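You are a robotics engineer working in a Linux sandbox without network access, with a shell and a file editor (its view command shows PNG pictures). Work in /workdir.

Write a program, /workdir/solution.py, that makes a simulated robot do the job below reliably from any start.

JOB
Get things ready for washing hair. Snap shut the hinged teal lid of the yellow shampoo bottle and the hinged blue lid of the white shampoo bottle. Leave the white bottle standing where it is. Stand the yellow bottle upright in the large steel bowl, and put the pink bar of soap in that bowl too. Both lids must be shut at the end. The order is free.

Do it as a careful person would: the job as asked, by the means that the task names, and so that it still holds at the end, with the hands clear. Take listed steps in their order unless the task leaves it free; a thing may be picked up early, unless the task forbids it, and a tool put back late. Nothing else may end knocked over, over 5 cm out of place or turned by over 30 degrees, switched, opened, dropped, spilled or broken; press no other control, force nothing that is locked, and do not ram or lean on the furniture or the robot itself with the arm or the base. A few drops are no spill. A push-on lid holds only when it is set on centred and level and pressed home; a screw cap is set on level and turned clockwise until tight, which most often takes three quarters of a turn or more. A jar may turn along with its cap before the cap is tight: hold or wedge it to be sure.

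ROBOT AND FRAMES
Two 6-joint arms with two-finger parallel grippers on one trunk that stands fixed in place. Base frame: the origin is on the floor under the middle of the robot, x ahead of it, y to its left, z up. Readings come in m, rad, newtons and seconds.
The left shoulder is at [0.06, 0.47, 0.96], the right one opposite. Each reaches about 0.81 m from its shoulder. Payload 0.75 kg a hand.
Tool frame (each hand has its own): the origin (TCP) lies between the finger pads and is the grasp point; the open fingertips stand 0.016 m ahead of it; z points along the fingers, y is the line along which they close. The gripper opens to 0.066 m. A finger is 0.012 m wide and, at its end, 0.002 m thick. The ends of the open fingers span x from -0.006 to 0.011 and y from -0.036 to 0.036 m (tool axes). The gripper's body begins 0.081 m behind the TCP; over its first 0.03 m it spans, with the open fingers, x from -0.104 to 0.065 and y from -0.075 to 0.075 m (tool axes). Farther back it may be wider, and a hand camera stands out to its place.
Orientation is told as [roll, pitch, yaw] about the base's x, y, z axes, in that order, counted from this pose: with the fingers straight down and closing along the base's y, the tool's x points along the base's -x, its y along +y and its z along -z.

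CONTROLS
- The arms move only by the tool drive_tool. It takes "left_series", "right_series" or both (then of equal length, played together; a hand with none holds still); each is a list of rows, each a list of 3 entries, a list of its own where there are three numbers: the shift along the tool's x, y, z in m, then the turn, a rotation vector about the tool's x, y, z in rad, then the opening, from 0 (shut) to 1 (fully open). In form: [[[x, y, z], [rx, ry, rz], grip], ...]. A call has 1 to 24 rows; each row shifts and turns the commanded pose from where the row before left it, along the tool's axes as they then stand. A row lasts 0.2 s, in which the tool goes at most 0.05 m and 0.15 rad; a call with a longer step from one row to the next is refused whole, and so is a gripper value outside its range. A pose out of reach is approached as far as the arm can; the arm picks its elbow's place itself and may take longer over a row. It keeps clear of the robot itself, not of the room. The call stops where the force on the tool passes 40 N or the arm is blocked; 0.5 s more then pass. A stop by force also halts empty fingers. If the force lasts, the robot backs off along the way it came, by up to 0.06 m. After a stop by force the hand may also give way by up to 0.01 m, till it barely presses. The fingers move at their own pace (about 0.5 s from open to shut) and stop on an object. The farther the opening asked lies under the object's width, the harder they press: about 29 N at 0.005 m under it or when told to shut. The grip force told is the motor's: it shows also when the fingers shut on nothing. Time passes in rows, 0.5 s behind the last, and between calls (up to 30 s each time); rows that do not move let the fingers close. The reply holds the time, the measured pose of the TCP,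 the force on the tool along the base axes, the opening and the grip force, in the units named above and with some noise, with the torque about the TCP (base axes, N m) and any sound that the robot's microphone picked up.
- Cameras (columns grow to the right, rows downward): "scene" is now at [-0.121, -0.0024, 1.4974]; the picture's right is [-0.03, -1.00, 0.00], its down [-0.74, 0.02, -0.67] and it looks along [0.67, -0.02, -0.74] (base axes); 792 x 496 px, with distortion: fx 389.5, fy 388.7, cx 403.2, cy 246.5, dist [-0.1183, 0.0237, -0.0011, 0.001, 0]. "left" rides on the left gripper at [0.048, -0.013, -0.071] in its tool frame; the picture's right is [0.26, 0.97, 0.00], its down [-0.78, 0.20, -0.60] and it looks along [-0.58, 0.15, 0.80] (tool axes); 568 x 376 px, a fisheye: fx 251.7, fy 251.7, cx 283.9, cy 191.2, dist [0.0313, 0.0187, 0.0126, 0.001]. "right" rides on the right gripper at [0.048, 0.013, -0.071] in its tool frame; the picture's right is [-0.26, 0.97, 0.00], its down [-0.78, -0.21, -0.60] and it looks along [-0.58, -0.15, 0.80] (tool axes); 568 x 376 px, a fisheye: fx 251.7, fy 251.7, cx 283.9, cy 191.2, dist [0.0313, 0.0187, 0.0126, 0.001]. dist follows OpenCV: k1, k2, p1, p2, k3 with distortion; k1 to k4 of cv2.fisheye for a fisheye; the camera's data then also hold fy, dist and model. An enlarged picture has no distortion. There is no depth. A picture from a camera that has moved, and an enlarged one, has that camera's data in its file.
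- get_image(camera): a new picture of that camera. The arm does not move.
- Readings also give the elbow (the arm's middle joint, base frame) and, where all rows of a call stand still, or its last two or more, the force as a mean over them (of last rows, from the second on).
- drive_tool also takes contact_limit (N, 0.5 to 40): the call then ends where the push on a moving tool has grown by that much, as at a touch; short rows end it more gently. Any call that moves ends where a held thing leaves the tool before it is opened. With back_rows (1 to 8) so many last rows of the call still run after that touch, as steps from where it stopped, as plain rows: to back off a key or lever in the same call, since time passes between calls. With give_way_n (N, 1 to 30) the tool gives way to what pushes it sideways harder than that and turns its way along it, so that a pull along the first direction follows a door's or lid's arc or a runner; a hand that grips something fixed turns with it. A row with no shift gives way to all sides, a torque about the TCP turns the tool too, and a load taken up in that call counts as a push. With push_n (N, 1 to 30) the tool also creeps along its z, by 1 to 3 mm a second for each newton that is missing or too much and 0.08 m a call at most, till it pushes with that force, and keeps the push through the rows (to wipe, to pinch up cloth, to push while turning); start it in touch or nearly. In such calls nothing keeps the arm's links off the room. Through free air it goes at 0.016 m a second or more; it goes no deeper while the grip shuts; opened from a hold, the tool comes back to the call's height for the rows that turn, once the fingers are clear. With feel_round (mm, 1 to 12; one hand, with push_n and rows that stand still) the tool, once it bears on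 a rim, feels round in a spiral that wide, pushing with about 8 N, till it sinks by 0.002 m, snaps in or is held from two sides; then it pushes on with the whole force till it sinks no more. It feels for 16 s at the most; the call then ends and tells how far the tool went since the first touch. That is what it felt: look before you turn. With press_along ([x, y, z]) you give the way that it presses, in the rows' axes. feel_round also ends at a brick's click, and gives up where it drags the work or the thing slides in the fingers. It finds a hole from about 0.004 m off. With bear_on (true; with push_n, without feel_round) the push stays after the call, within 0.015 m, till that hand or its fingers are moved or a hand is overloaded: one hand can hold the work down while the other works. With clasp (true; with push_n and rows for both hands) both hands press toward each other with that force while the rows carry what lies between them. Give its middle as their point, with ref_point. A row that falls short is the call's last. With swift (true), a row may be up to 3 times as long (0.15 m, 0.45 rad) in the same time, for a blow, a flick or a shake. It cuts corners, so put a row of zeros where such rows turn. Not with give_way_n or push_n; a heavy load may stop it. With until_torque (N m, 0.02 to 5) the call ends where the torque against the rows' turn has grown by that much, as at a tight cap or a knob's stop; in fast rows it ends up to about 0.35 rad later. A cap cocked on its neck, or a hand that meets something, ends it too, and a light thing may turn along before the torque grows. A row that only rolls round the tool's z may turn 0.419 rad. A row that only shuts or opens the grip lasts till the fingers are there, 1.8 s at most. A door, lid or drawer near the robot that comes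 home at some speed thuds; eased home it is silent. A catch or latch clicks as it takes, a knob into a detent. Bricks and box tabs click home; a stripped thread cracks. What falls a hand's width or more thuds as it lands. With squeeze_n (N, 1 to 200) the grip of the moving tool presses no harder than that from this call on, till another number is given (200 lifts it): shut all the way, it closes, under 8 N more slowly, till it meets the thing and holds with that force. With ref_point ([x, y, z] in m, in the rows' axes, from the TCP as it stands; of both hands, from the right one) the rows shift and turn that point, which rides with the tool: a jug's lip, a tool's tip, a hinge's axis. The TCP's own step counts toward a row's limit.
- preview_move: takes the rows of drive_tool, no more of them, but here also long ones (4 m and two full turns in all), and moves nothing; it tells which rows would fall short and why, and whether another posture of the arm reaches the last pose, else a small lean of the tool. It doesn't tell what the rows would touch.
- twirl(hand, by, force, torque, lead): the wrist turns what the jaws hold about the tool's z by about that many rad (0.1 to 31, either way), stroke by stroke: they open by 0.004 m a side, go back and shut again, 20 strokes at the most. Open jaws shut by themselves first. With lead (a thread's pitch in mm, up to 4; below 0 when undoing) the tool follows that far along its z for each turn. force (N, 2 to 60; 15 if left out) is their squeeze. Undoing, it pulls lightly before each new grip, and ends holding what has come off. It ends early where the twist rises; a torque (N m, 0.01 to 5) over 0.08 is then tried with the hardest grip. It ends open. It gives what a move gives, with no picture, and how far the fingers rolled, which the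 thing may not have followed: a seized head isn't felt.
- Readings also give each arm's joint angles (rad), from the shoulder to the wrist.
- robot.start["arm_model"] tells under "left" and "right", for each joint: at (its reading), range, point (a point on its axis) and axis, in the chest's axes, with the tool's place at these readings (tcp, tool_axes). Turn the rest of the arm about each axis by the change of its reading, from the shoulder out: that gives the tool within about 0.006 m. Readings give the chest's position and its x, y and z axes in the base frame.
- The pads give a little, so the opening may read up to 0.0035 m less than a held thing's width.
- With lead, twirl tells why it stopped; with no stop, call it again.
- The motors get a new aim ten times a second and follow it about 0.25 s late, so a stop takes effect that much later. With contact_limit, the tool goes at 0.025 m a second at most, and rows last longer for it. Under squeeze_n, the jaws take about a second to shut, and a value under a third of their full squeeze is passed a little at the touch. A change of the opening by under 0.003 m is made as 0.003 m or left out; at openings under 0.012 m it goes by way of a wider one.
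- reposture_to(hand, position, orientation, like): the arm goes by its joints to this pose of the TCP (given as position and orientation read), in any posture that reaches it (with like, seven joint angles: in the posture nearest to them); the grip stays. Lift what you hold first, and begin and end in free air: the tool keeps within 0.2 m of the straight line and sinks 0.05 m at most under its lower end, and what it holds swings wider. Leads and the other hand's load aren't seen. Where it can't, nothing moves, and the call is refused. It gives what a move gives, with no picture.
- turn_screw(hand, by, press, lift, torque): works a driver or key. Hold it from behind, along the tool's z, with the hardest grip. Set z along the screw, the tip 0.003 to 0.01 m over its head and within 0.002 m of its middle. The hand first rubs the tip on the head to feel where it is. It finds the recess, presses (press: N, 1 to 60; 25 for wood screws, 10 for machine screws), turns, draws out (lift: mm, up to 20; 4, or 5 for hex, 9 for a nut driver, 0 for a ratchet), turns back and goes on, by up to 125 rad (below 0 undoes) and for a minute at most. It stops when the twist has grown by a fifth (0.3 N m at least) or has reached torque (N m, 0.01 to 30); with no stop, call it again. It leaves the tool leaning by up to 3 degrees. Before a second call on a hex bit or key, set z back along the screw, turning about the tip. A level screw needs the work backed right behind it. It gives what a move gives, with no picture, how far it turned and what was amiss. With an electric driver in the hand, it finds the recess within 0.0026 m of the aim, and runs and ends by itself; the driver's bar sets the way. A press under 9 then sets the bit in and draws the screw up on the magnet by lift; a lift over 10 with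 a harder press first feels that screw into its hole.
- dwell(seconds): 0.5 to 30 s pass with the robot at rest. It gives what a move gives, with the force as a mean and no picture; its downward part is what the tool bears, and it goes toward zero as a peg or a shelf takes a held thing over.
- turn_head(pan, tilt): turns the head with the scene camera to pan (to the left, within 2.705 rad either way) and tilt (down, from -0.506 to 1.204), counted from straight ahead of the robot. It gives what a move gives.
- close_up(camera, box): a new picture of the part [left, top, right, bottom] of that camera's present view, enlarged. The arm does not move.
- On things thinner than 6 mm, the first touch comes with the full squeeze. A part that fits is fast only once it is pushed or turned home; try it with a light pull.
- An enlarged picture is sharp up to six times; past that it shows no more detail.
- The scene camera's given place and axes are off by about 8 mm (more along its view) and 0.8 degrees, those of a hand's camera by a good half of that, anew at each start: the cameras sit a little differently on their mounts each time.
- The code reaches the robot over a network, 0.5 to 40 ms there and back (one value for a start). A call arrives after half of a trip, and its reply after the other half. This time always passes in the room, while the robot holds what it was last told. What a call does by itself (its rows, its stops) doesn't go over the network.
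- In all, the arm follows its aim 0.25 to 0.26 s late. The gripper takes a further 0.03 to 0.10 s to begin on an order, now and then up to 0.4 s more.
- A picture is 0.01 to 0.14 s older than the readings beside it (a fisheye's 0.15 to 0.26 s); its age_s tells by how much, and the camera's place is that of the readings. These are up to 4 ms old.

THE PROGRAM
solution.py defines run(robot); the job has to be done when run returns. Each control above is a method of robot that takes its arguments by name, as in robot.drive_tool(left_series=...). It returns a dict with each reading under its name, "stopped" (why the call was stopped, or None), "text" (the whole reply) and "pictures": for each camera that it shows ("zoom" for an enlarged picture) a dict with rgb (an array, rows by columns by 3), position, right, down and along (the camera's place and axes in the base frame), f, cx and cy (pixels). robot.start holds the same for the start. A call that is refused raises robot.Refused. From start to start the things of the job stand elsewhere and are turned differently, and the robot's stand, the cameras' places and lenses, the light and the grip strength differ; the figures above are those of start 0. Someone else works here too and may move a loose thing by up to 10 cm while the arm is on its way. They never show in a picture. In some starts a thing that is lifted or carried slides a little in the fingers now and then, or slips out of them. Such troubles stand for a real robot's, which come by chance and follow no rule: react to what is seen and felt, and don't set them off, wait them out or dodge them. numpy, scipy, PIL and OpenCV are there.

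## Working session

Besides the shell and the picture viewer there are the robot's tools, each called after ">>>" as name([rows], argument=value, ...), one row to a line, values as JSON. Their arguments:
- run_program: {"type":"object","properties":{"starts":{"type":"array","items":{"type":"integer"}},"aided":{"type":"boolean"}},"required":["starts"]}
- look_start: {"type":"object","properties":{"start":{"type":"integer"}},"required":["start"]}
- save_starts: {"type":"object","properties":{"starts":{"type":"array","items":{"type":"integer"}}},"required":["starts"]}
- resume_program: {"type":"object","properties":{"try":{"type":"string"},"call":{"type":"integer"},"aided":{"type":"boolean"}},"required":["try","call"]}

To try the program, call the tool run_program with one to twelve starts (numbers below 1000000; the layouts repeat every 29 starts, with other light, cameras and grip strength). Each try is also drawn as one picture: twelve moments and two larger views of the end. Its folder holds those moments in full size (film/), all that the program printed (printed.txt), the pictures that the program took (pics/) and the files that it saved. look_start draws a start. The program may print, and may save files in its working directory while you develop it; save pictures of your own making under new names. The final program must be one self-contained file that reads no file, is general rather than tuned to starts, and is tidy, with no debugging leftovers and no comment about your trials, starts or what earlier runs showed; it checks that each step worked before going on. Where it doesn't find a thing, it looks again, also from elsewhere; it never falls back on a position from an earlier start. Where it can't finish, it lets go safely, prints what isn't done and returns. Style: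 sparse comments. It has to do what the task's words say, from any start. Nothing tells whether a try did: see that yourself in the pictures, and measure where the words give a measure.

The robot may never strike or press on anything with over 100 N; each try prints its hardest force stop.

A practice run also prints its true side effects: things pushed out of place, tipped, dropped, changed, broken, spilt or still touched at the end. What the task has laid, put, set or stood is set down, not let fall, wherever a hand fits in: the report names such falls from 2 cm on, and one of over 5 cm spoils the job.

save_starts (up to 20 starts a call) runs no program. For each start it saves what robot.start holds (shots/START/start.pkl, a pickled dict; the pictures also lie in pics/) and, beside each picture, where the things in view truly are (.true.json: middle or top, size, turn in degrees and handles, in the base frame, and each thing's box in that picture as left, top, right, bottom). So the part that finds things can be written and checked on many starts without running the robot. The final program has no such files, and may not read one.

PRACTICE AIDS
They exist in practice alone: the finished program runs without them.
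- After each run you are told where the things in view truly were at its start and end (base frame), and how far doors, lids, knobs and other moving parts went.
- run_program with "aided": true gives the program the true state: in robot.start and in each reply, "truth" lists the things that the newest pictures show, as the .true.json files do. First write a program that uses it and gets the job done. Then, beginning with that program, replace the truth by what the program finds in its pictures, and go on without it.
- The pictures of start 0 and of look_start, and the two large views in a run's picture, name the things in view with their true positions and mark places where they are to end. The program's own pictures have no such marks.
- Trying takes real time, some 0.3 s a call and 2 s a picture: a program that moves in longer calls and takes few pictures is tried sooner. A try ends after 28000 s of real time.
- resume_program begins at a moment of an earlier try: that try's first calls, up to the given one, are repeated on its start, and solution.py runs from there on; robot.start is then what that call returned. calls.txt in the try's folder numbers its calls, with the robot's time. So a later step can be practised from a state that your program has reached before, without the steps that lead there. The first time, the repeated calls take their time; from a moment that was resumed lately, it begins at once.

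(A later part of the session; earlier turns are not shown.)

```bash
cd /workdir && sed -n 1,340p dev/f_job.py
```

```text
def hand_at(point, R, local=PAD):
    """The tool pose that brings a point of the hand to a point in the room."""
    return Pose(point - R @ local, R)


def approach(goal, steep=0.0):
    """Poses that lead to a goal along the fingers or, with steep, more from above."""
    back = unit(steep * UP - (1 - steep) * goal.R[:, 2])
    return [shifted(goal, distance * back) for distance in (0.075, 0.03, 0)]


def cheapest(options, what, attempt=0):
    """The choice that costs least; for further attempts, others that are nearly as good."""
    options = sorted(options, key=lambda option: option[0])
    good = [choice for cost, choice in options if cost < options[0][0] + 0.3]
    if not good:
        raise NoWay(f"there is no safe way to {what}")
    return good[attempt % len(good)]


class Room:
    """The known things as obstacles, for checking and choosing motions."""

    def __init__(self, things, without=()):
        clouds = [surface(name, pose) for name, pose in things.items() if name not in without]
        self.tree = cKDTree(np.vstack(clouds + [np.zeros(3)]))

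    def clearance(self, arm, track, loaded=False):
        gap = 0.06
        points = np.vstack([arm.body, surface(arm.holds, arm.held)[::5]]) if loaded else arm.body
        for q in track:
            tool, _, joints = arm.chain(q)
            gap = min(gap, self.tree.query(put(points, tool), distance_upper_bound=0.06)[0].min(),
                      self.tree.query(np.linspace(joints[2], joints[4], 10), distance_upper_bound=0.1)[0].min() - 0.045,
                      put(arm.body[arm.body[:, 2] < -0.03], tool)[:, 2].min() - TABLE,
                      (joints[4] - arm.shoulder) @ heading(-arm.sign * q[0]) - 0.08)
        return gap

    def cost(self, arm, way, margin, step=0.03):
        """How awkward it is to drive through way; infinite if out of reach or too near anything."""
        excess = max(map(arm.stretch, way)) - REACH
        q = arm.posture(way[0]) if excess < 0.006 else None
        if q is None:
            return np.inf
        try:
            track = np.array([q] + arm.straight(way[1:], q, step, 0.2))
        except Trouble:
            return np.inf
        gap, bend = self.clearance(arm, track), np.abs(track[:, 4]).min()
        if gap < margin:
            return np.inf
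        return (65 * max(0, margin + 0.018 - gap) + 2 * max(0, 0.35 - bend) + 25 * max(0, 0.2 - bend)
                + 0.3 * np.ptp(track[:, 3]) + 2 * max(0, 0.85 - track[:, 2].min())
                + max(0, np.abs(track[:, 3:]).max() - 2.0) + 100 * max(0, excess + 0.01))

    def route(self, arm, q):
        """A track by the joints to q, raised or led round as far as the things require."""
        wanted = min(0.05, self.clearance(arm, [arm.q, q], arm.holds) - 0.004)
        routes = []
        for lift, corner in product((0, 0.12, 0.25, 0.4, 0.6), range(3)):
            first, last = [end - np.clip(end[1] + 0.5, 0, lift) * np.eye(6)[1] for end in (arm.q, q)]
            via = [[], [np.r_[last[0], first[1:]]], [np.r_[first[0], last[1:]]]][corner]
            track = arm.jointwise([first, *via, last, q], 0.028 if arm.holds else 0.04)
            gaps = [self.clearance(arm, [posture], arm.holds) for posture in track]
            # Far from its ends, a track has to keep a wider berth.
            tight = sum(gap < 0.035 for gap in gaps)
            routes.append((100 * max(0, wanted - min(gaps)) + 0.1 * tight + 0.03 * len(track), track))
            if min(gaps) >= wanted and not tight:
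                break
        return cheapest(routes, "get there")

    def travel(self, arm, goal):
        """Go to a distant pose; into a narrow place, straight down from above."""
        q = arm.posture(goal)
        if q is None:
            raise Trouble(f"the {arm.side} arm cannot reach there")
        gap = partial(self.clearance, arm, loaded=arm.holds)
        track = self.route(arm, q)
        if gap([q]) < 0.025 and norm(goal.p - arm.pose.p) > 0.15:
            with suppress(Trouble):
                top, *descent = arm.straight([arm.reachable(shifted(goal, 0.1 * UP))], q, 0.02)[::-1] + [q]
                if gap(descent) > gap(track) - 0.002:
                    track = self.route(arm, top) + descent
        if gap(track) < min(gap([arm.q, q]) - 0.004, 0.007):
            raise NoWay(f"the {arm.side} arm has no clear way")
        arm.follow(track)
        if norm(arm.pose.p - goal.p) > 0.01 or norm(rotvec(arm.pose.R @ goal.R.T)) > 0.06:
            arm.move(goal)


class Job:
    def __init__(self, robot):
        self.robot = robot
        self.left, self.right = self.arms = Arm(robot, "left"), Arm(robot, "right")
        self.eyes = Eyes(robot, self.arms)
        self.things = self.eyes.things
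        self.missing, self.tries, self.attempt = [], Counter(), 0

    def room(self, *without):
        return Room(self.things, without)

    def other(self, arm):
        return self.right if arm is self.left else self.left

    def nearer_arm(self, name):
        return min(self.arms, key=lambda arm: norm(self.things[name].p - arm.shoulder))

    def park(self, arm):
        goal = Pose(np.array([0.25, 0.52 * arm.sign, 1.2]), aim(0, 0))
        if norm(arm.pose.p - goal.p) > 0.02:
            self.room().travel(arm, goal)

    def close_in(self, arm, name, way_for, plan=tuple):
        """Drive through the first three poses of a way to a thing, measuring it before each move; returns the way."""
        for _ in range(2):
            choice = plan()
            self.room().travel(arm, way_for(self.things[name], *choice)[0])
            way = way_for(self.eyes.look(arm, name, 0.04 + 0.005 * self.attempt), *choice)
            if max(map(arm.stretch, way)) < REACH + 0.008:
                break
        arm.move(way[1], step=0.015, within=0.003)
        way = way_for(self.eyes.look(arm, name, 0.015), *choice)
        arm.move(way[2], step=0.015, within=0.003)
        return way

    # The lids

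    @staticmethod
    def sweep_way(bottle, azimuth, tilt, higher=0.0):
        """Poses in which the open hand's rear finger swings the lid over.

        The bottle tips easily, so the finger slides up the lid until that stands upright and only then sinks.
        """
        bottle = level(bottle)
        off = wrap(azimuth - bearing(bottle.R[:, 0]))
        side = -1 if off > 0 else 1
        R = aim(azimuth, tilt, side * 0.35 * abs(np.sin(off)))
        corner = np.array([np.interp(R[:, 0] @ bottle.R[:, 0], [-0.15, 0.1], [0, 0.009]), -side * OPENING / 2, 0.016])
        past = np.interp(abs(off), [0.8, 2.2], [0, 0.016]) * heading(azimuth)
        near_edge = side * np.interp(abs(off), [1.4, 1.85], [0, 0.016])
        way = [hand_at(put(HINGE + [ahead, near_edge, height + higher], bottle) + past, R, corner)
               for ahead, height in ((-0.032, 0.007), (-0.008, 0.03), (0, 0.033), (0.008, 0.032), (0.017, 0.027),
                                     (0.026, 0.021))]
        return approach(way[0]) + way[1:]

    def plan_sweep(self, arm, name):
        bottle = self.things[name]
        lid_open, lid_shut = self.room(), Room({**self.things, name: bottle._replace(lid=0)})
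        options = []
        for swing, tilt in product(np.radians(np.arange(-100, 101, 10)), np.radians([55, 66])):
            azimuth = arm.azimuth(bottle.p) + swing
            off = abs(wrap(azimuth - bearing(bottle.R[:, 0])))
            if off < 2.3:
                way = self.sweep_way(bottle, azimuth, tilt)
                cost = lid_open.cost(arm, way[:3], 0.004) + lid_shut.cost(arm, way[2:], 0.003)
                options.append((cost + 0.25 * swing ** 2 + 0.5 * off ** 2, (azimuth, tilt)))
        return cheapest(options, f"swing the {name}'s lid", self.attempt)

    def sweep(self, arm, name):
        way_for = partial(self.sweep_way, higher=(0, 0.004, -0.004)[self.attempt % 3])
        way = self.close_in(arm, name, way_for, partial(self.plan_sweep, arm, name))[2:]
        if self.things[name].lid < 0.6:
            raise Trouble(f"the {name}'s lid has swung over already")
        self.eyes.snapped.discard(name)
        self.eyes.swung.add(name)
        arm.move(*way[1:4], step=0.007 * (1 + self.attempt), touching=True)
        midway = self.eyes.sight(arm, name)
        tipping = norm((midway.p - self.things[name].p)[:2]) > 0.008
        if midway.lid > (1.15 if tipping else 1.4):
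            arm.move(*way[2::-1], step=0.006)
            raise Trouble(f"the {name}'s lid does not follow the finger")
        arm.move(*way[4:], step=0.007)
        arm.move(shifted(backed(arm.pose, 0.025), 0.03 * UP))
        self.things[name] = self.things[name]._replace(lid=0.3)

    @staticmethod
    def press_way(bottle, R, lever):
        ready, touch = [hand_at(put(HINGE + [ahead, 0, height], level(bottle)), R, np.array([0.009, 0, 0.016]))
                        for ahead, height in ((0.026, 0.032), (lever, 0.016))]
        return [shifted(ready, 0.03 * UP - 0.04 * heading(bearing(R[:, 2]))), ready, touch]

    def plan_press(self, arm, name):
        bottle, others = self.things[name], self.room(name)
        options = []
        for swing, tilt in product(np.radians([0, -20, 20]), np.radians([25, 33, 41, 49, 57])):
            R = aim(arm.azimuth(bottle.p) + swing, tilt)
            options.append((others.cost(arm, self.press_way(bottle, R, 0.035), 0.015) + abs(swing) + tilt, R))
        return cheapest(options, f"press the {name}'s lid")

    def press(self, arm, name):
        R, lever = self.plan_press(arm, name), (0.036, 0.038, 0.033)[self.attempt % 3]
        self.room().travel(arm, self.press_way(self.things[name], R, lever)[0])
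        if self.eyes.look(arm, name, 0.04 + 0.005 * self.attempt).lid > 0.65 + 0.08 * self.attempt:
            raise Trouble(f"the {name}'s lid has not swung over")
        arm.grip = 0.0
        arm.move(self.press_way(self.things[name], R, lever)[1], step=0.01, within=0.002)
        above, _, touch = self.press_way(self.eyes.look(arm, name, 0.015), R, lever)
        arm.move(touch, step=0.005, touching=True)
        step = 0.004 * min(1 + self.attempt, 3)
        with suppress(ForceStop):
            for _ in range(int(0.1 / step)):
                if "click" in arm.heard or arm.pose.p[2] < touch.p[2] - 0.018:
                    break
                # The joints yield under the load; keep the fingertips over their place and the wrist as it was.
                arm.nudge(-step * UP + (0.4 * (touch.p - arm.pose.p) + 0.0001 * arm.force) * [1, 1, 0],
                          0.7 * rotvec(touch.R @ arm.pose.R.T))
        try:
            arm.move(above, step=0.012, touching=True)
            arm.set_grip(1.0)
        finally:
            if "click" in arm.heard:
                self.eyes.snapped.add(name)
                self.eyes.touched[name] = self.things[name] = self.things[name]._replace(lid=0.0)

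    def shut(self, name):
        arm = self.nearer_arm(name)
        arm.heard = ""
        if self.things[name].lid > 0.6:
            self.sweep(arm, name)
        self.press(arm, name)
        if name not in self.eyes.snapped:
            raise Trouble(f"the {name}'s lid did not click")

    # Holding things

    def grasp(self, arm, name):
        arm.set_grip(0.0)
        if abs(arm.opening - GRIP_WIDTH[name]) > 0.006:
            arm.set_grip(1.0)
            raise Trouble(f"the {arm.side} hand missed the {name}")
        arm.holds, arm.held = name, compose(inverse(arm.pose), self.things.pop(name))
        arm.taken_at = arm.pose

    def check_hold(self, arm):
        """Make sure that the thing is still in the hand, and measure how it sits there."""
        if arm.opening < 0.025:
            raise Trouble(f"the {arm.holds} has slipped out of the {arm.side} hand")
        seen = self.eyes.measure(arm, arm.holds, compose(arm.pose, arm.held), (0.008,) * 3 + (0.12,) * 3 + (0.01,))
        arm.held = compose(inverse(arm.pose), seen)

    def release(self, arm):
        arm.set_grip(1.0)
        self.things[arm.holds] = compose(arm.pose, arm.held)
        arm.holds = None

    def let_go(self, arm):
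        """Release a thing that has been set down. A finger could hook it, so centre them and draw them out level."""
        name = arm.holds
        self.release(arm)
        with suppress(Trouble):
            thing = self.things[name] = level(self.eyes.measure(arm, name, self.things[name]))
            across = arm.pose.R[:, 1]
            aside = (thing.p - arm.pose.p) @ across
            if name in LIDDED and aside * (across @ thing.R[:, 0]) > 0.005:
                # The lid's tab bears on a finger, and comes free over its upper edge.
                arm.move(shifted(arm.pose, -0.02 * UP), step=0.005)
            if abs(aside) > 0.004:
                arm.move(shifted(arm.pose, np.clip(aside, -0.008, 0.008) * across), step=0.005)
        back = -arm.pose.R[:, 2]
        if back[2] < 0.7:
            back = unit(back * [1, 1, 0.2])
        arm.move(*[arm.reachable(shifted(arm.pose, far * back + rise * UP))
                   for far, rise in ((0.03, 0), (0.06, 0.04))], step=0.01)

    def raise_load(self, arm):
        rise = OVER_RIM - surface(arm.holds, compose(arm.pose, arm.held))[:, 2].min()
        if rise > 0.01:
            arm.move(*[arm.reachable(shifted(arm.pose, part * rise * UP), LOADED_REACH) for part in (0.3, 0.6, 1)],
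                     step=0.012)

    def lifted(self, arm, hand):
        return arm.reachable(shifted(hand, (OVER_RIM - TABLE) * UP), LOADED_REACH)

    def plan_table_spot(self, arm, R):
        """Where the hand, turned so, can set its load down; abreast of the bowl, it is well within the table's edge."""
        room, bowl, options = self.room(), self.things["bowl"], []
        load = surface(arm.holds, compose(Pose(np.zeros(3), R), arm.held))
        for ahead, aside in product((-0.03, 0.01, 0.05), np.arange(0.2, 0.51, 0.05)):
            hand = Pose(np.r_[bowl.p[:2] + [ahead, arm.sign * aside], TABLE - load[:, 2].min()], R)
            gap = room.tree.query(load + hand.p)[0].min()
            if gap > 0.04:
                options.append((room.cost(arm, [self.lifted(arm, hand), hand], 0.02) + 10 * abs(gap - 0.18), hand))
        return cheapest(options, f"set the {arm.holds} down")

    # The soap

    @staticmethod
    def soap_grasp(tilt, back):
        """The tool's pose in the soap's frame."""
        return hand_at(np.array([-back, 0, 0.006 * np.cos(tilt)]), aim(0, tilt))

    def plan_lay(self, arm, held):
        """The cost and the pose of bringing the held soap as low into the bowl as the hand allows."""
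        bowl, options = self.things["bowl"], [(np.inf, None)]
        azimuth = arm.azimuth(bowl.p)
        offsets = np.arange(-0.02, 0.041, 0.004)[:, None] * heading(azimuth)
        for tilt in np.radians(np.arange(10, 56, 1.5)):
            hand = Pose(bowl.p, aim(azimuth, tilt))
            soap = compose(hand, held)
            touch = rise_needed(put(SOAP, soap) + offsets[:, None], bowl)
            clear = rise_needed(put(arm.body[arm.body[:, 2] < -0.03], hand) + offsets[:, None], bowl, 0.008)
            for offset, low, free in zip(offsets, touch, clear):
                goal = shifted(hand, offset + max(low - 0.003, free) * UP)
                if arm.stretch(goal) < REACH - 0.001 and free - low < 0.035:
                    drop = soap.p[2] + max(low, free) - (bowl.p[2] - RIM + BOWL_FLOOR + 0.015)
                    options.append((50 * drop + 25 * max(0, free - low + 0.016) + 0.3 * abs(soap.R[2, 0]), goal))
        return min(options, key=lambda option: option[0])

    def plan_takeover(self, arm, back=0.019):
        """The cost of laying the soap down, and the grasp at one end that suits it best."""
        grasps = [self.soap_grasp(tilt, back) for tilt in np.radians([20, 30, 40, 50, 60, 70, 80])]
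        return min(((self.plan_lay(arm, inverse(grasp))[0], grasp) for grasp in grasps), key=lambda option: option[0])

    @staticmethod
    def soap_way(soap, grasp, aslant, steep):
        """Poses that bring the open fingers round the soap, draw it clear and lift it.

        In a tight place the hand has to lean aside; shutting it so would roll the soap over.
        """
        leaning = compose(level(soap), Pose(0.011 * abs(aslant) * UP, rot(aslant * X)))
        clear = compose(level(soap), Pose(-0.19 * aslant * Y, np.eye(3)))
        return approach(compose(leaning, grasp), steep) + approach(compose(clear, grasp), steep)[::-2]

    def plan_soap(self, arm):
        """A grasp that suits laying the soap down or handing it over, and how to approach it."""
        soap, room, options = self.things["soap"], self.room("soap"), [(np.inf, None)]
        handed = self.plan_takeover(self.other(arm))[0] + HANDOVER_COST
        for tilt, end in product(np.radians(np.arange(-15, 46, 7.5)), (0, 1, -1)):
            # Fingers that lean over the soap's free end have to leave more of it to the other hand.
            overhang = max(0, -end * tilt)
            grasp = self.soap_grasp(tilt, end * (0.019 + 0.01 * overhang))
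            cost = min(self.plan_lay(arm, inverse(grasp))[0], handed if end else np.inf) + 0.19 * abs(end) + overhang
            for aslant, turn, steep in product(np.radians([0, -8, 8, -16, 16, -24, 24]), (0, np.pi), (0, 1)):
                choice = compose(Pose(0, rot(turn * UP)), grasp), aslant, steep
                least = cost + (4 + 2 * abs(end)) * abs(aslant) + 0.1 * steep
                if all(least < total for total, _ in options):
                    way = self.soap_way(soap, *choice)
                    above = arm.reachable(shifted(way[0], 0.1 * UP), LOADED_REACH)
                    options.append((least + room.cost(arm, [above] + way, 0.008, 0.015), choice))
        return cheapest(options, "take the soap")
```

```bash
cd /workdir && sed -n 340,670p dev/f_job.py
```

```text
        return cheapest(options, "take the soap")

    def plan_meeting(self, giver, taker):
        """Where the giver holds the soap out over the bowl, and the taker's grasp of it."""
        room, options = self.room(), []
        for back, flip in product((0.019, 0.023, 0.027), (X, Y, UP, 0 * UP)):
            choice = compose(Pose(0, rot(np.pi * flip)), self.plan_takeover(taker, back)[1])
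            taking = compose(giver.held, choice)
            gap = cKDTree(giver.body).query(put(taker.body, taking))[0].min()
            if gap < 0.005 or taking.R[2, 2] > 0:
                continue
            for x, azimuth, roll in product((0.52, 0.48, 0.44), np.radians(np.arange(50, 111, 10)), (-1, 1)):
                place = np.array([x, 0, 1.14])
                give = hand_at(place, aim(-giver.sign * azimuth, np.pi / 2, roll * np.pi / 2), giver.held.p)
                cost = room.cost(giver, approach(give), 0.02) + room.cost(taker, approach(compose(give, taking)), 0.02)
                cost += 0.3 * abs(azimuth - 1.4) + 5 * abs(x - self.things["bowl"].p[0])
                options.append((cost + 150 * max(0, 0.012 - gap) + 70 * (back - 0.019), (give, choice)))
        return min(options, key=lambda option: option[0], default=(np.inf, None))

    def hand_over(self, giver, taker, give, grasp):
        self.room().travel(giver, give)
        self.check_hold(giver)
        self.things["soap"] = compose(giver.pose, giver.held)
        self.close_in(taker, "soap", lambda soap: approach(compose(soap, grasp)))
        self.grasp(taker, "soap")
        taker.taken_at = None
        giver.set_grip(1.0)
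        giver.holds = None
        giver.move(backed(giver.pose, 0.08), step=0.015)
        self.park(giver)
        self.check_hold(taker)

    def lay_way(self, arm):
        goal = cheapest([self.plan_lay(arm, arm.held)], "lay the soap into the bowl")
        top = OVER_RIM - put(SOAP, compose(goal, arm.held))[:, 2].min()
        return [arm.reachable(shifted(goal, rise * UP)) for rise in (top, 0.6 * top, 0.025, 0)]

    def lay_soap(self, arm):
        self.room().travel(arm, self.lay_way(arm)[0])
        self.check_hold(arm)
        self.eyes.check_bowl()
        way = self.lay_way(arm)
        arm.move(*way[:3], step=0.02)
        arm.move(way[3], step=0.007, touching=True)
        self.release(arm)
        arm.move(way[2], step=0.015)
        slack = (0.02, 0.02, 0.004, 0.15, 0.15, 0.4, 0.01)
        with suppress(Trouble):
            self.things["soap"] = self.eyes.measure(arm, "soap", self.things["soap"], slack)
        arm.move(way[1], way[0], step=0.02)

    def deliver_soap(self, arm):
        other, alone = self.other(arm), self.plan_lay(arm, arm.held)[0]
        if self.plan_takeover(other)[0] + HANDOVER_COST < alone:
            cost, meeting = self.plan_meeting(arm, other)
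            if cost < alone:
                self.hand_over(arm, other, *meeting)
                arm = other
        self.lay_soap(arm)

    def take_soap(self):
        arm = self.nearer_arm("soap")
        self.move_bottle_from("bowl", 0.1)
        try:
            way = self.close_in(arm, "soap", self.soap_way, partial(self.plan_soap, arm))
        except NoWay:
            self.move_bottle_from("soap", 0.2)
            raise
        drag = (way[3].p - way[2].p) * [1, 1, 0]
        if norm(drag) > 0.005:
            arm.move(arm.reachable(way[3]), step=0.005, within=0.003)
            self.things["soap"] = shifted(self.things["soap"], drag)
        self.grasp(arm, "soap")
        arm.move(arm.reachable(way[4]), step=0.015)
        self.check_hold(arm)
        self.raise_load(arm)
        self.deliver_soap(arm)

    # The yellow bottle

    def stand_way(self, arm, held, swing, side):
        """Poses that lower the bottle beside the soap and shove that aside; and how far it is shoved."""
        bowl = self.things["bowl"]
        R = rot((arm.azimuth(bowl.p) + swing - bearing(held.R[2])) * UP)
        away, entry = side * R[:, 0], 0.0
        if self.eyes.in_bowl("soap"):
            soap = self.things["soap"]
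            away = side * heading(bearing(soap.R[:, 0]) + np.pi / 2)
            entry = max(0.0, (soap.p - bowl.p) @ away + 0.036 + (BODY @ R.T @ away).max())
        # The whole foot has to end well within the flat of the floor.
        final, way = min(entry, 0.035 - (BODY[:32] @ R.T @ away).max()), []
        for offset in np.linspace(entry, final, 3):
            bottle = Pose(bowl.p + offset * away, R)
            way.append(compose(shifted(bottle, rise_needed(put(BODY, bottle), bowl, 0.005) * UP), inverse(held)))
        top = OVER_RIM + BOTTLE_HEIGHT - compose(way[0], held).p[2]
        above = [arm.reachable(shifted(way[0], part * top * UP), LOADED_REACH) for part in (1, 0.6, 0.25)]
        return above + way, entry - final

    def plan_stand(self, arm, held, room, before):
        options = []
        for swing, side in product(np.radians([0, -12, 12]), (-1, 1)):
            way, shove = self.stand_way(arm, held, swing, side)
            strain = max(0, max(map(arm.stretch, way[3:])) - 0.535)
            drawn_in = norm((way[0].p - way[3].p)[:2])
            cost = room.cost(arm, before + way, 0.008) + 40 * shove + 10 * drawn_in + 15 * strain + 3 * abs(swing)
            options.append((cost, (swing, side)))
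        return min(options, key=lambda option: option[0])

    @staticmethod
    def bottle_way(bottle, azimuth, tilt):
        return approach(hand_at(bottle.p - 0.006 * UP, aim(azimuth, tilt)))

    def plan_bottle(self, arm):
        """The grasp of the cap that lets the bottle end broadside to the soap."""
        bottle, room, options = level(self.things["yellow bottle"]), self.room("yellow bottle"), []
        for swing, tilt in product(np.radians(np.arange(-90, 91, 15)), np.radians([56, 63, 70, 77])):
            choice = arm.azimuth(bottle.p) + swing, tilt
            way = self.bottle_way(bottle, *choice)
            before = way + [self.lifted(arm, way[-1])]
            if room.cost(arm, before, 0.012) < np.inf:
                strain = max(0, arm.stretch(way[-1]) - LOADED_REACH + 0.005)
                cost = self.plan_stand(arm, compose(inverse(way[-1]), bottle), room, before)[0]
                options.append((cost + 0.15 * swing ** 2 + 80 * strain, choice))
        return cheapest(options, "take the yellow bottle", self.attempt)

    def lift_bottle(self):
        arm = self.nearer_arm("yellow bottle")
        self.close_in(arm, "yellow bottle", self.bottle_way, partial(self.plan_bottle, arm))
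        # The cap's known height shows how far this arm hangs under its readings.
        arm.sag = 0.4 * (self.things["yellow bottle"].p[2] - TABLE - BOTTLE_HEIGHT)
        self.grasp(arm, "yellow bottle")
        arm.move(arm.reachable(shifted(arm.taken_at, 0.02 * UP)), step=0.008)
        self.check_hold(arm)
        if inverse(arm.held).p[2] > 0.002:
            arm.settle(0.03)
            self.let_go(arm)
            raise Trouble("the yellow bottle slid down in the fingers")
        arm.move(self.lifted(arm, arm.taken_at), step=0.015)
        self.check_hold(arm)
        self.raise_load(arm)
        return arm

    def take_bottle(self):
        self.stand_bottle(self.lift_bottle())

    def move_bottle_from(self, name, distance):
        """If the yellow bottle stands that near to a thing, it is in the hand's way: stand it aside."""
        bottle = None if "yellow bottle" in self.missing else self.things["yellow bottle"]
        if bottle and lean(bottle) < FALLEN and norm((bottle.p - self.things[name].p)[:2]) < distance:
            arm = self.lift_bottle()
            with suppress(NoWay):
                arm.taken_at = self.plan_table_spot(arm, arm.pose.R)
            self.put_down(arm)
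            raise Trouble(f"the yellow bottle stood too near the {name}")

    def undo_turn(self, arm, seen, goal):
        """Make up for a turn that the bowl's wall or the soap has given the bottle in the fingers."""
        with suppress(Trouble):
            now = self.eyes.measure(arm, arm.holds, compose(arm.pose, seen), (0.005,) * 3 + (0.1, 0.1, 0.05, 0.01))
            change = compose(compose(seen, inverse(now)), arm.pose)
            if 0.04 < norm(rotvec(change.R)) < 0.25:
                goal, arm.held = compose(goal, change), compose(inverse(change), arm.held)
                arm.move(goal, step=0.004, touching=True)
        return goal

    def stand_bottle(self, arm):
        room = self.room()
        plan = cheapest([self.plan_stand(arm, arm.held, room, [])], "stand the yellow bottle in the bowl")
        top = self.stand_way(arm, arm.held, *plan)[0][0]
        direct = abs(arm.q[3]) < 2 and room.cost(arm, [arm.reachable(arm.pose), top], 0.008) < 4
        if direct and self.room("bowl").clearance(arm, arm.straight([top], arm.q), True) > 0.03:
            arm.move(top, step=0.02)
        else:
            room.travel(arm, top)
        self.check_hold(arm)
        seen = arm.held
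        self.eyes.check_bowl()
        self.eyes.measure_load(arm, arm.sag)
        way = self.stand_way(arm, arm.held, *plan)[0]
        arm.move(*way[:3], step=0.015)
        arm.move(way[3], step=0.008)
        with suppress(ForceStop):
            arm.move(*way[4:], step=0.005, touching=True)
        goal = self.undo_turn(arm, seen, way[-1])
        bears = arm.settle(0.03)
        miss = arm.pose.p - goal.p + 0.005 * UP
        if 0.011 < miss[2] < 0.02:
            arm.sag += 0.7 * miss[2]
        if not bears or norm(miss[:2]) > 0.015 or miss[2] > 0.011:
            raise Trouble("the yellow bottle does not come down freely on the floor of the bowl")
        self.let_go(arm)

    @staticmethod
    def righting(bottle, part):
        """The fallen bottle, swung that part of the way up about its foot."""
        axis = bottle.R[:, 2]
        across = unit(np.cross(axis, UP))
        foot = bottle.p - 0.192 * axis + 0.02 * np.cross(axis, across)
        return compose(Pose(foot, rot(part * lean(bottle) * across)), shifted(bottle, -foot))

    def righting_way(self, arm, bottle, first, last, roll):
        """The hand's poses for that swing; the cap pivots between the fingers where the hand cannot follow."""
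        way = [hand_at(put(-0.004 * UP, self.righting(bottle, part)),
                       aim(bearing(bottle.R[:, 2]), first + part * (last - first), roll))
               for part in np.linspace(0, 1, 7)]
        return way[:1] + [arm.reachable(pose, LOADED_REACH) for pose in way[1:]]

    def plan_righting(self):
        bottle, room, options = self.things["yellow bottle"], self.room("yellow bottle"), []
        tilts = np.radians(np.arange(-60, 61, 15))
        for arm, first, last, roll in product(self.arms, tilts, tilts, (0, np.pi)):
            pivot = lean(bottle) + first - last
            if 0 < lean(bottle) + first < 2.2 and -0.2 < pivot < 1.7:
                way = self.righting_way(arm, bottle, first, last, roll)
                dragged = norm(way[-1].p - self.righting(bottle, 1).p)
                cost = room.cost(arm, approach(way[0]) + way[1:], 0.008) + 0.4 * abs(pivot) + 10 * dragged
                options.append((cost, (arm, first, last, roll)))
        return cheapest(options, "stand the yellow bottle up", self.attempt)

    def right_bottle(self):
        """Stand the fallen bottle up on the table."""
        arm, *plan = self.plan_righting()
        self.close_in(arm, "yellow bottle", lambda bottle: approach(self.righting_way(arm, bottle, *plan)[0]))
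        bottle = self.things["yellow bottle"]
        way = self.righting_way(arm, bottle, *plan)
        self.grasp(arm, "yellow bottle")
        arm.held = compose(inverse(way[-1]), self.righting(bottle, 1)._replace(p=put(PAD, way[-1]) + 0.004 * UP))
        inside = "bowl" in self.things and norm((way[-1].p - self.things["bowl"].p)[:2]) < 0.13
        arm.taken_at = None if inside else way[-1]
        rise = OVER_RIM - TABLE if inside else 0.02
        arm.move(*way[1:], arm.reachable(shifted(way[-1], rise * UP), LOADED_REACH), step=0.012)
        self.check_hold(arm)
        for _ in range(2):
            self.eyes.measure_load(arm, 0, 0.3)
            arm.move(arm.reachable(compose(level(compose(arm.pose, arm.held)), inverse(arm.held))), step=0.01)
        if inside:
            arm.taken_at = self.plan_table_spot(arm, arm.pose.R)
            arm.move(self.lifted(arm, arm.taken_at), shifted(arm.taken_at, 0.02 * UP), step=0.015)
        if not arm.settle(0.05):
            raise Trouble("the yellow bottle does not come down on the table")
        self.let_go(arm)

    # The whole job

    def withdraw(self, arm):
        """Bring a hand into free air after a step has ended or broken off."""
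        if arm.holds and arm.opening < 0.025:
            arm.holds = None
        if arm.holds:
            return self.raise_load(arm)
        if arm.grip < 1:
            arm.set_grip(1.0)
        room = self.room()
        if room.clearance(arm, [arm.q]) < 0.02:
            goals = [arm.reachable(approach(arm.pose, steep)[0]) for steep in (0, 0.5, 1)]
            tracks = [arm.straight([goal], arm.q, 0.012) for goal in goals]
            arm.follow(max(tracks, key=lambda track: sum(room.clearance(arm, [q]) for q in track)))
        self.park(arm)

    def search(self):
        """Look for what is missing with the head turned, then with the hands."""
        for pan in (0.35, -0.35):
            if self.missing:
                self.robot.turn_head(pan=pan, tilt=0.9)
                self.missing = self.eyes.survey(self.missing)
                self.robot.turn_head(pan=0, tilt=0.8)
        for arm in self.arms:
            for x, y, azimuth, tilt in ((0.3, 0.3, 0.0, 0.0), (0.47, 0.33, -1.1, 0.2)):
                if self.missing and not any(other.holds for other in self.arms):
                    lookout = Pose(np.array([x, y * arm.sign, 1.15]), aim(azimuth * arm.sign, tilt))
                    self.room().travel(arm, arm.reachable(lookout, LOADED_REACH))
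                    self.missing = self.eyes.survey(self.missing, arm.side)
            if not arm.holds:
                self.park(arm)

    def take_stock(self):
        for arm in self.arms:
            self.withdraw(arm)
        loads = [arm.holds for arm in self.arms if arm.holds]
        missing = self.eyes.survey([name for name in ("bowl", *LIDDED, "soap") if name not in loads])
        self.missing = [name for name in missing if name == "bowl" or not loads]
        self.search()

    def steps_left(self):
        """What remains to be done: its wording, the things it needs in sight, and how."""
        for arm in self.arms:
            if arm.holds:
                step = self.deliver_soap if arm.holds == "soap" else self.stand_bottle
                return [(f"bring the {arm.holds} into the bowl", ["bowl"], partial(step, arm))]
        steps = [(f"snap the {name}'s lid shut", [name], partial(self.shut, name))
                 for name in LIDDED if self.eyes.lid_open(name)]
        if "soap" in self.missing or not self.eyes.in_bowl("soap"):
            steps.append(("put the soap in the bowl", ["soap", "bowl"], self.take_soap))
        name = "yellow bottle"
        if name in self.missing or not self.eyes.in_bowl(name) or lean(self.things[name]) > 0.12:
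            steps.append(("stand the yellow bottle in the bowl", [name, "bowl"], self.take_bottle))
        return steps

    def put_down(self, arm):
        """Set the load down on the table."""
        place = arm.taken_at or self.plan_table_spot(arm, aim(0, 0.4) if arm.holds == "soap" else arm.pose.R)
        with suppress(Trouble):
            self.room().travel(arm, self.lifted(arm, place))
            arm.move(shifted(place, 0.015 * UP), step=0.012)
        arm.settle(arm.pose.p[2] - place.p[2] + 0.025)
        self.let_go(arm)

    def work(self):
        """Take the next step; tells whether there was one that may still succeed."""
        self.take_stock()
        for what, needs, step in self.steps_left():
            if self.tries[what] < TRIES and not set(needs) & set(self.missing):
                self.attempt = self.tries[what]
                self.tries[what] += 1
                if "yellow bottle" in needs and lean(self.things["yellow bottle"]) > FALLEN:
                    step = self.right_bottle
                step()
                return True
        loaded = [arm for arm in self.arms if arm.holds]
        for arm in loaded:
            self.put_down(arm)
        return bool(loaded)
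```

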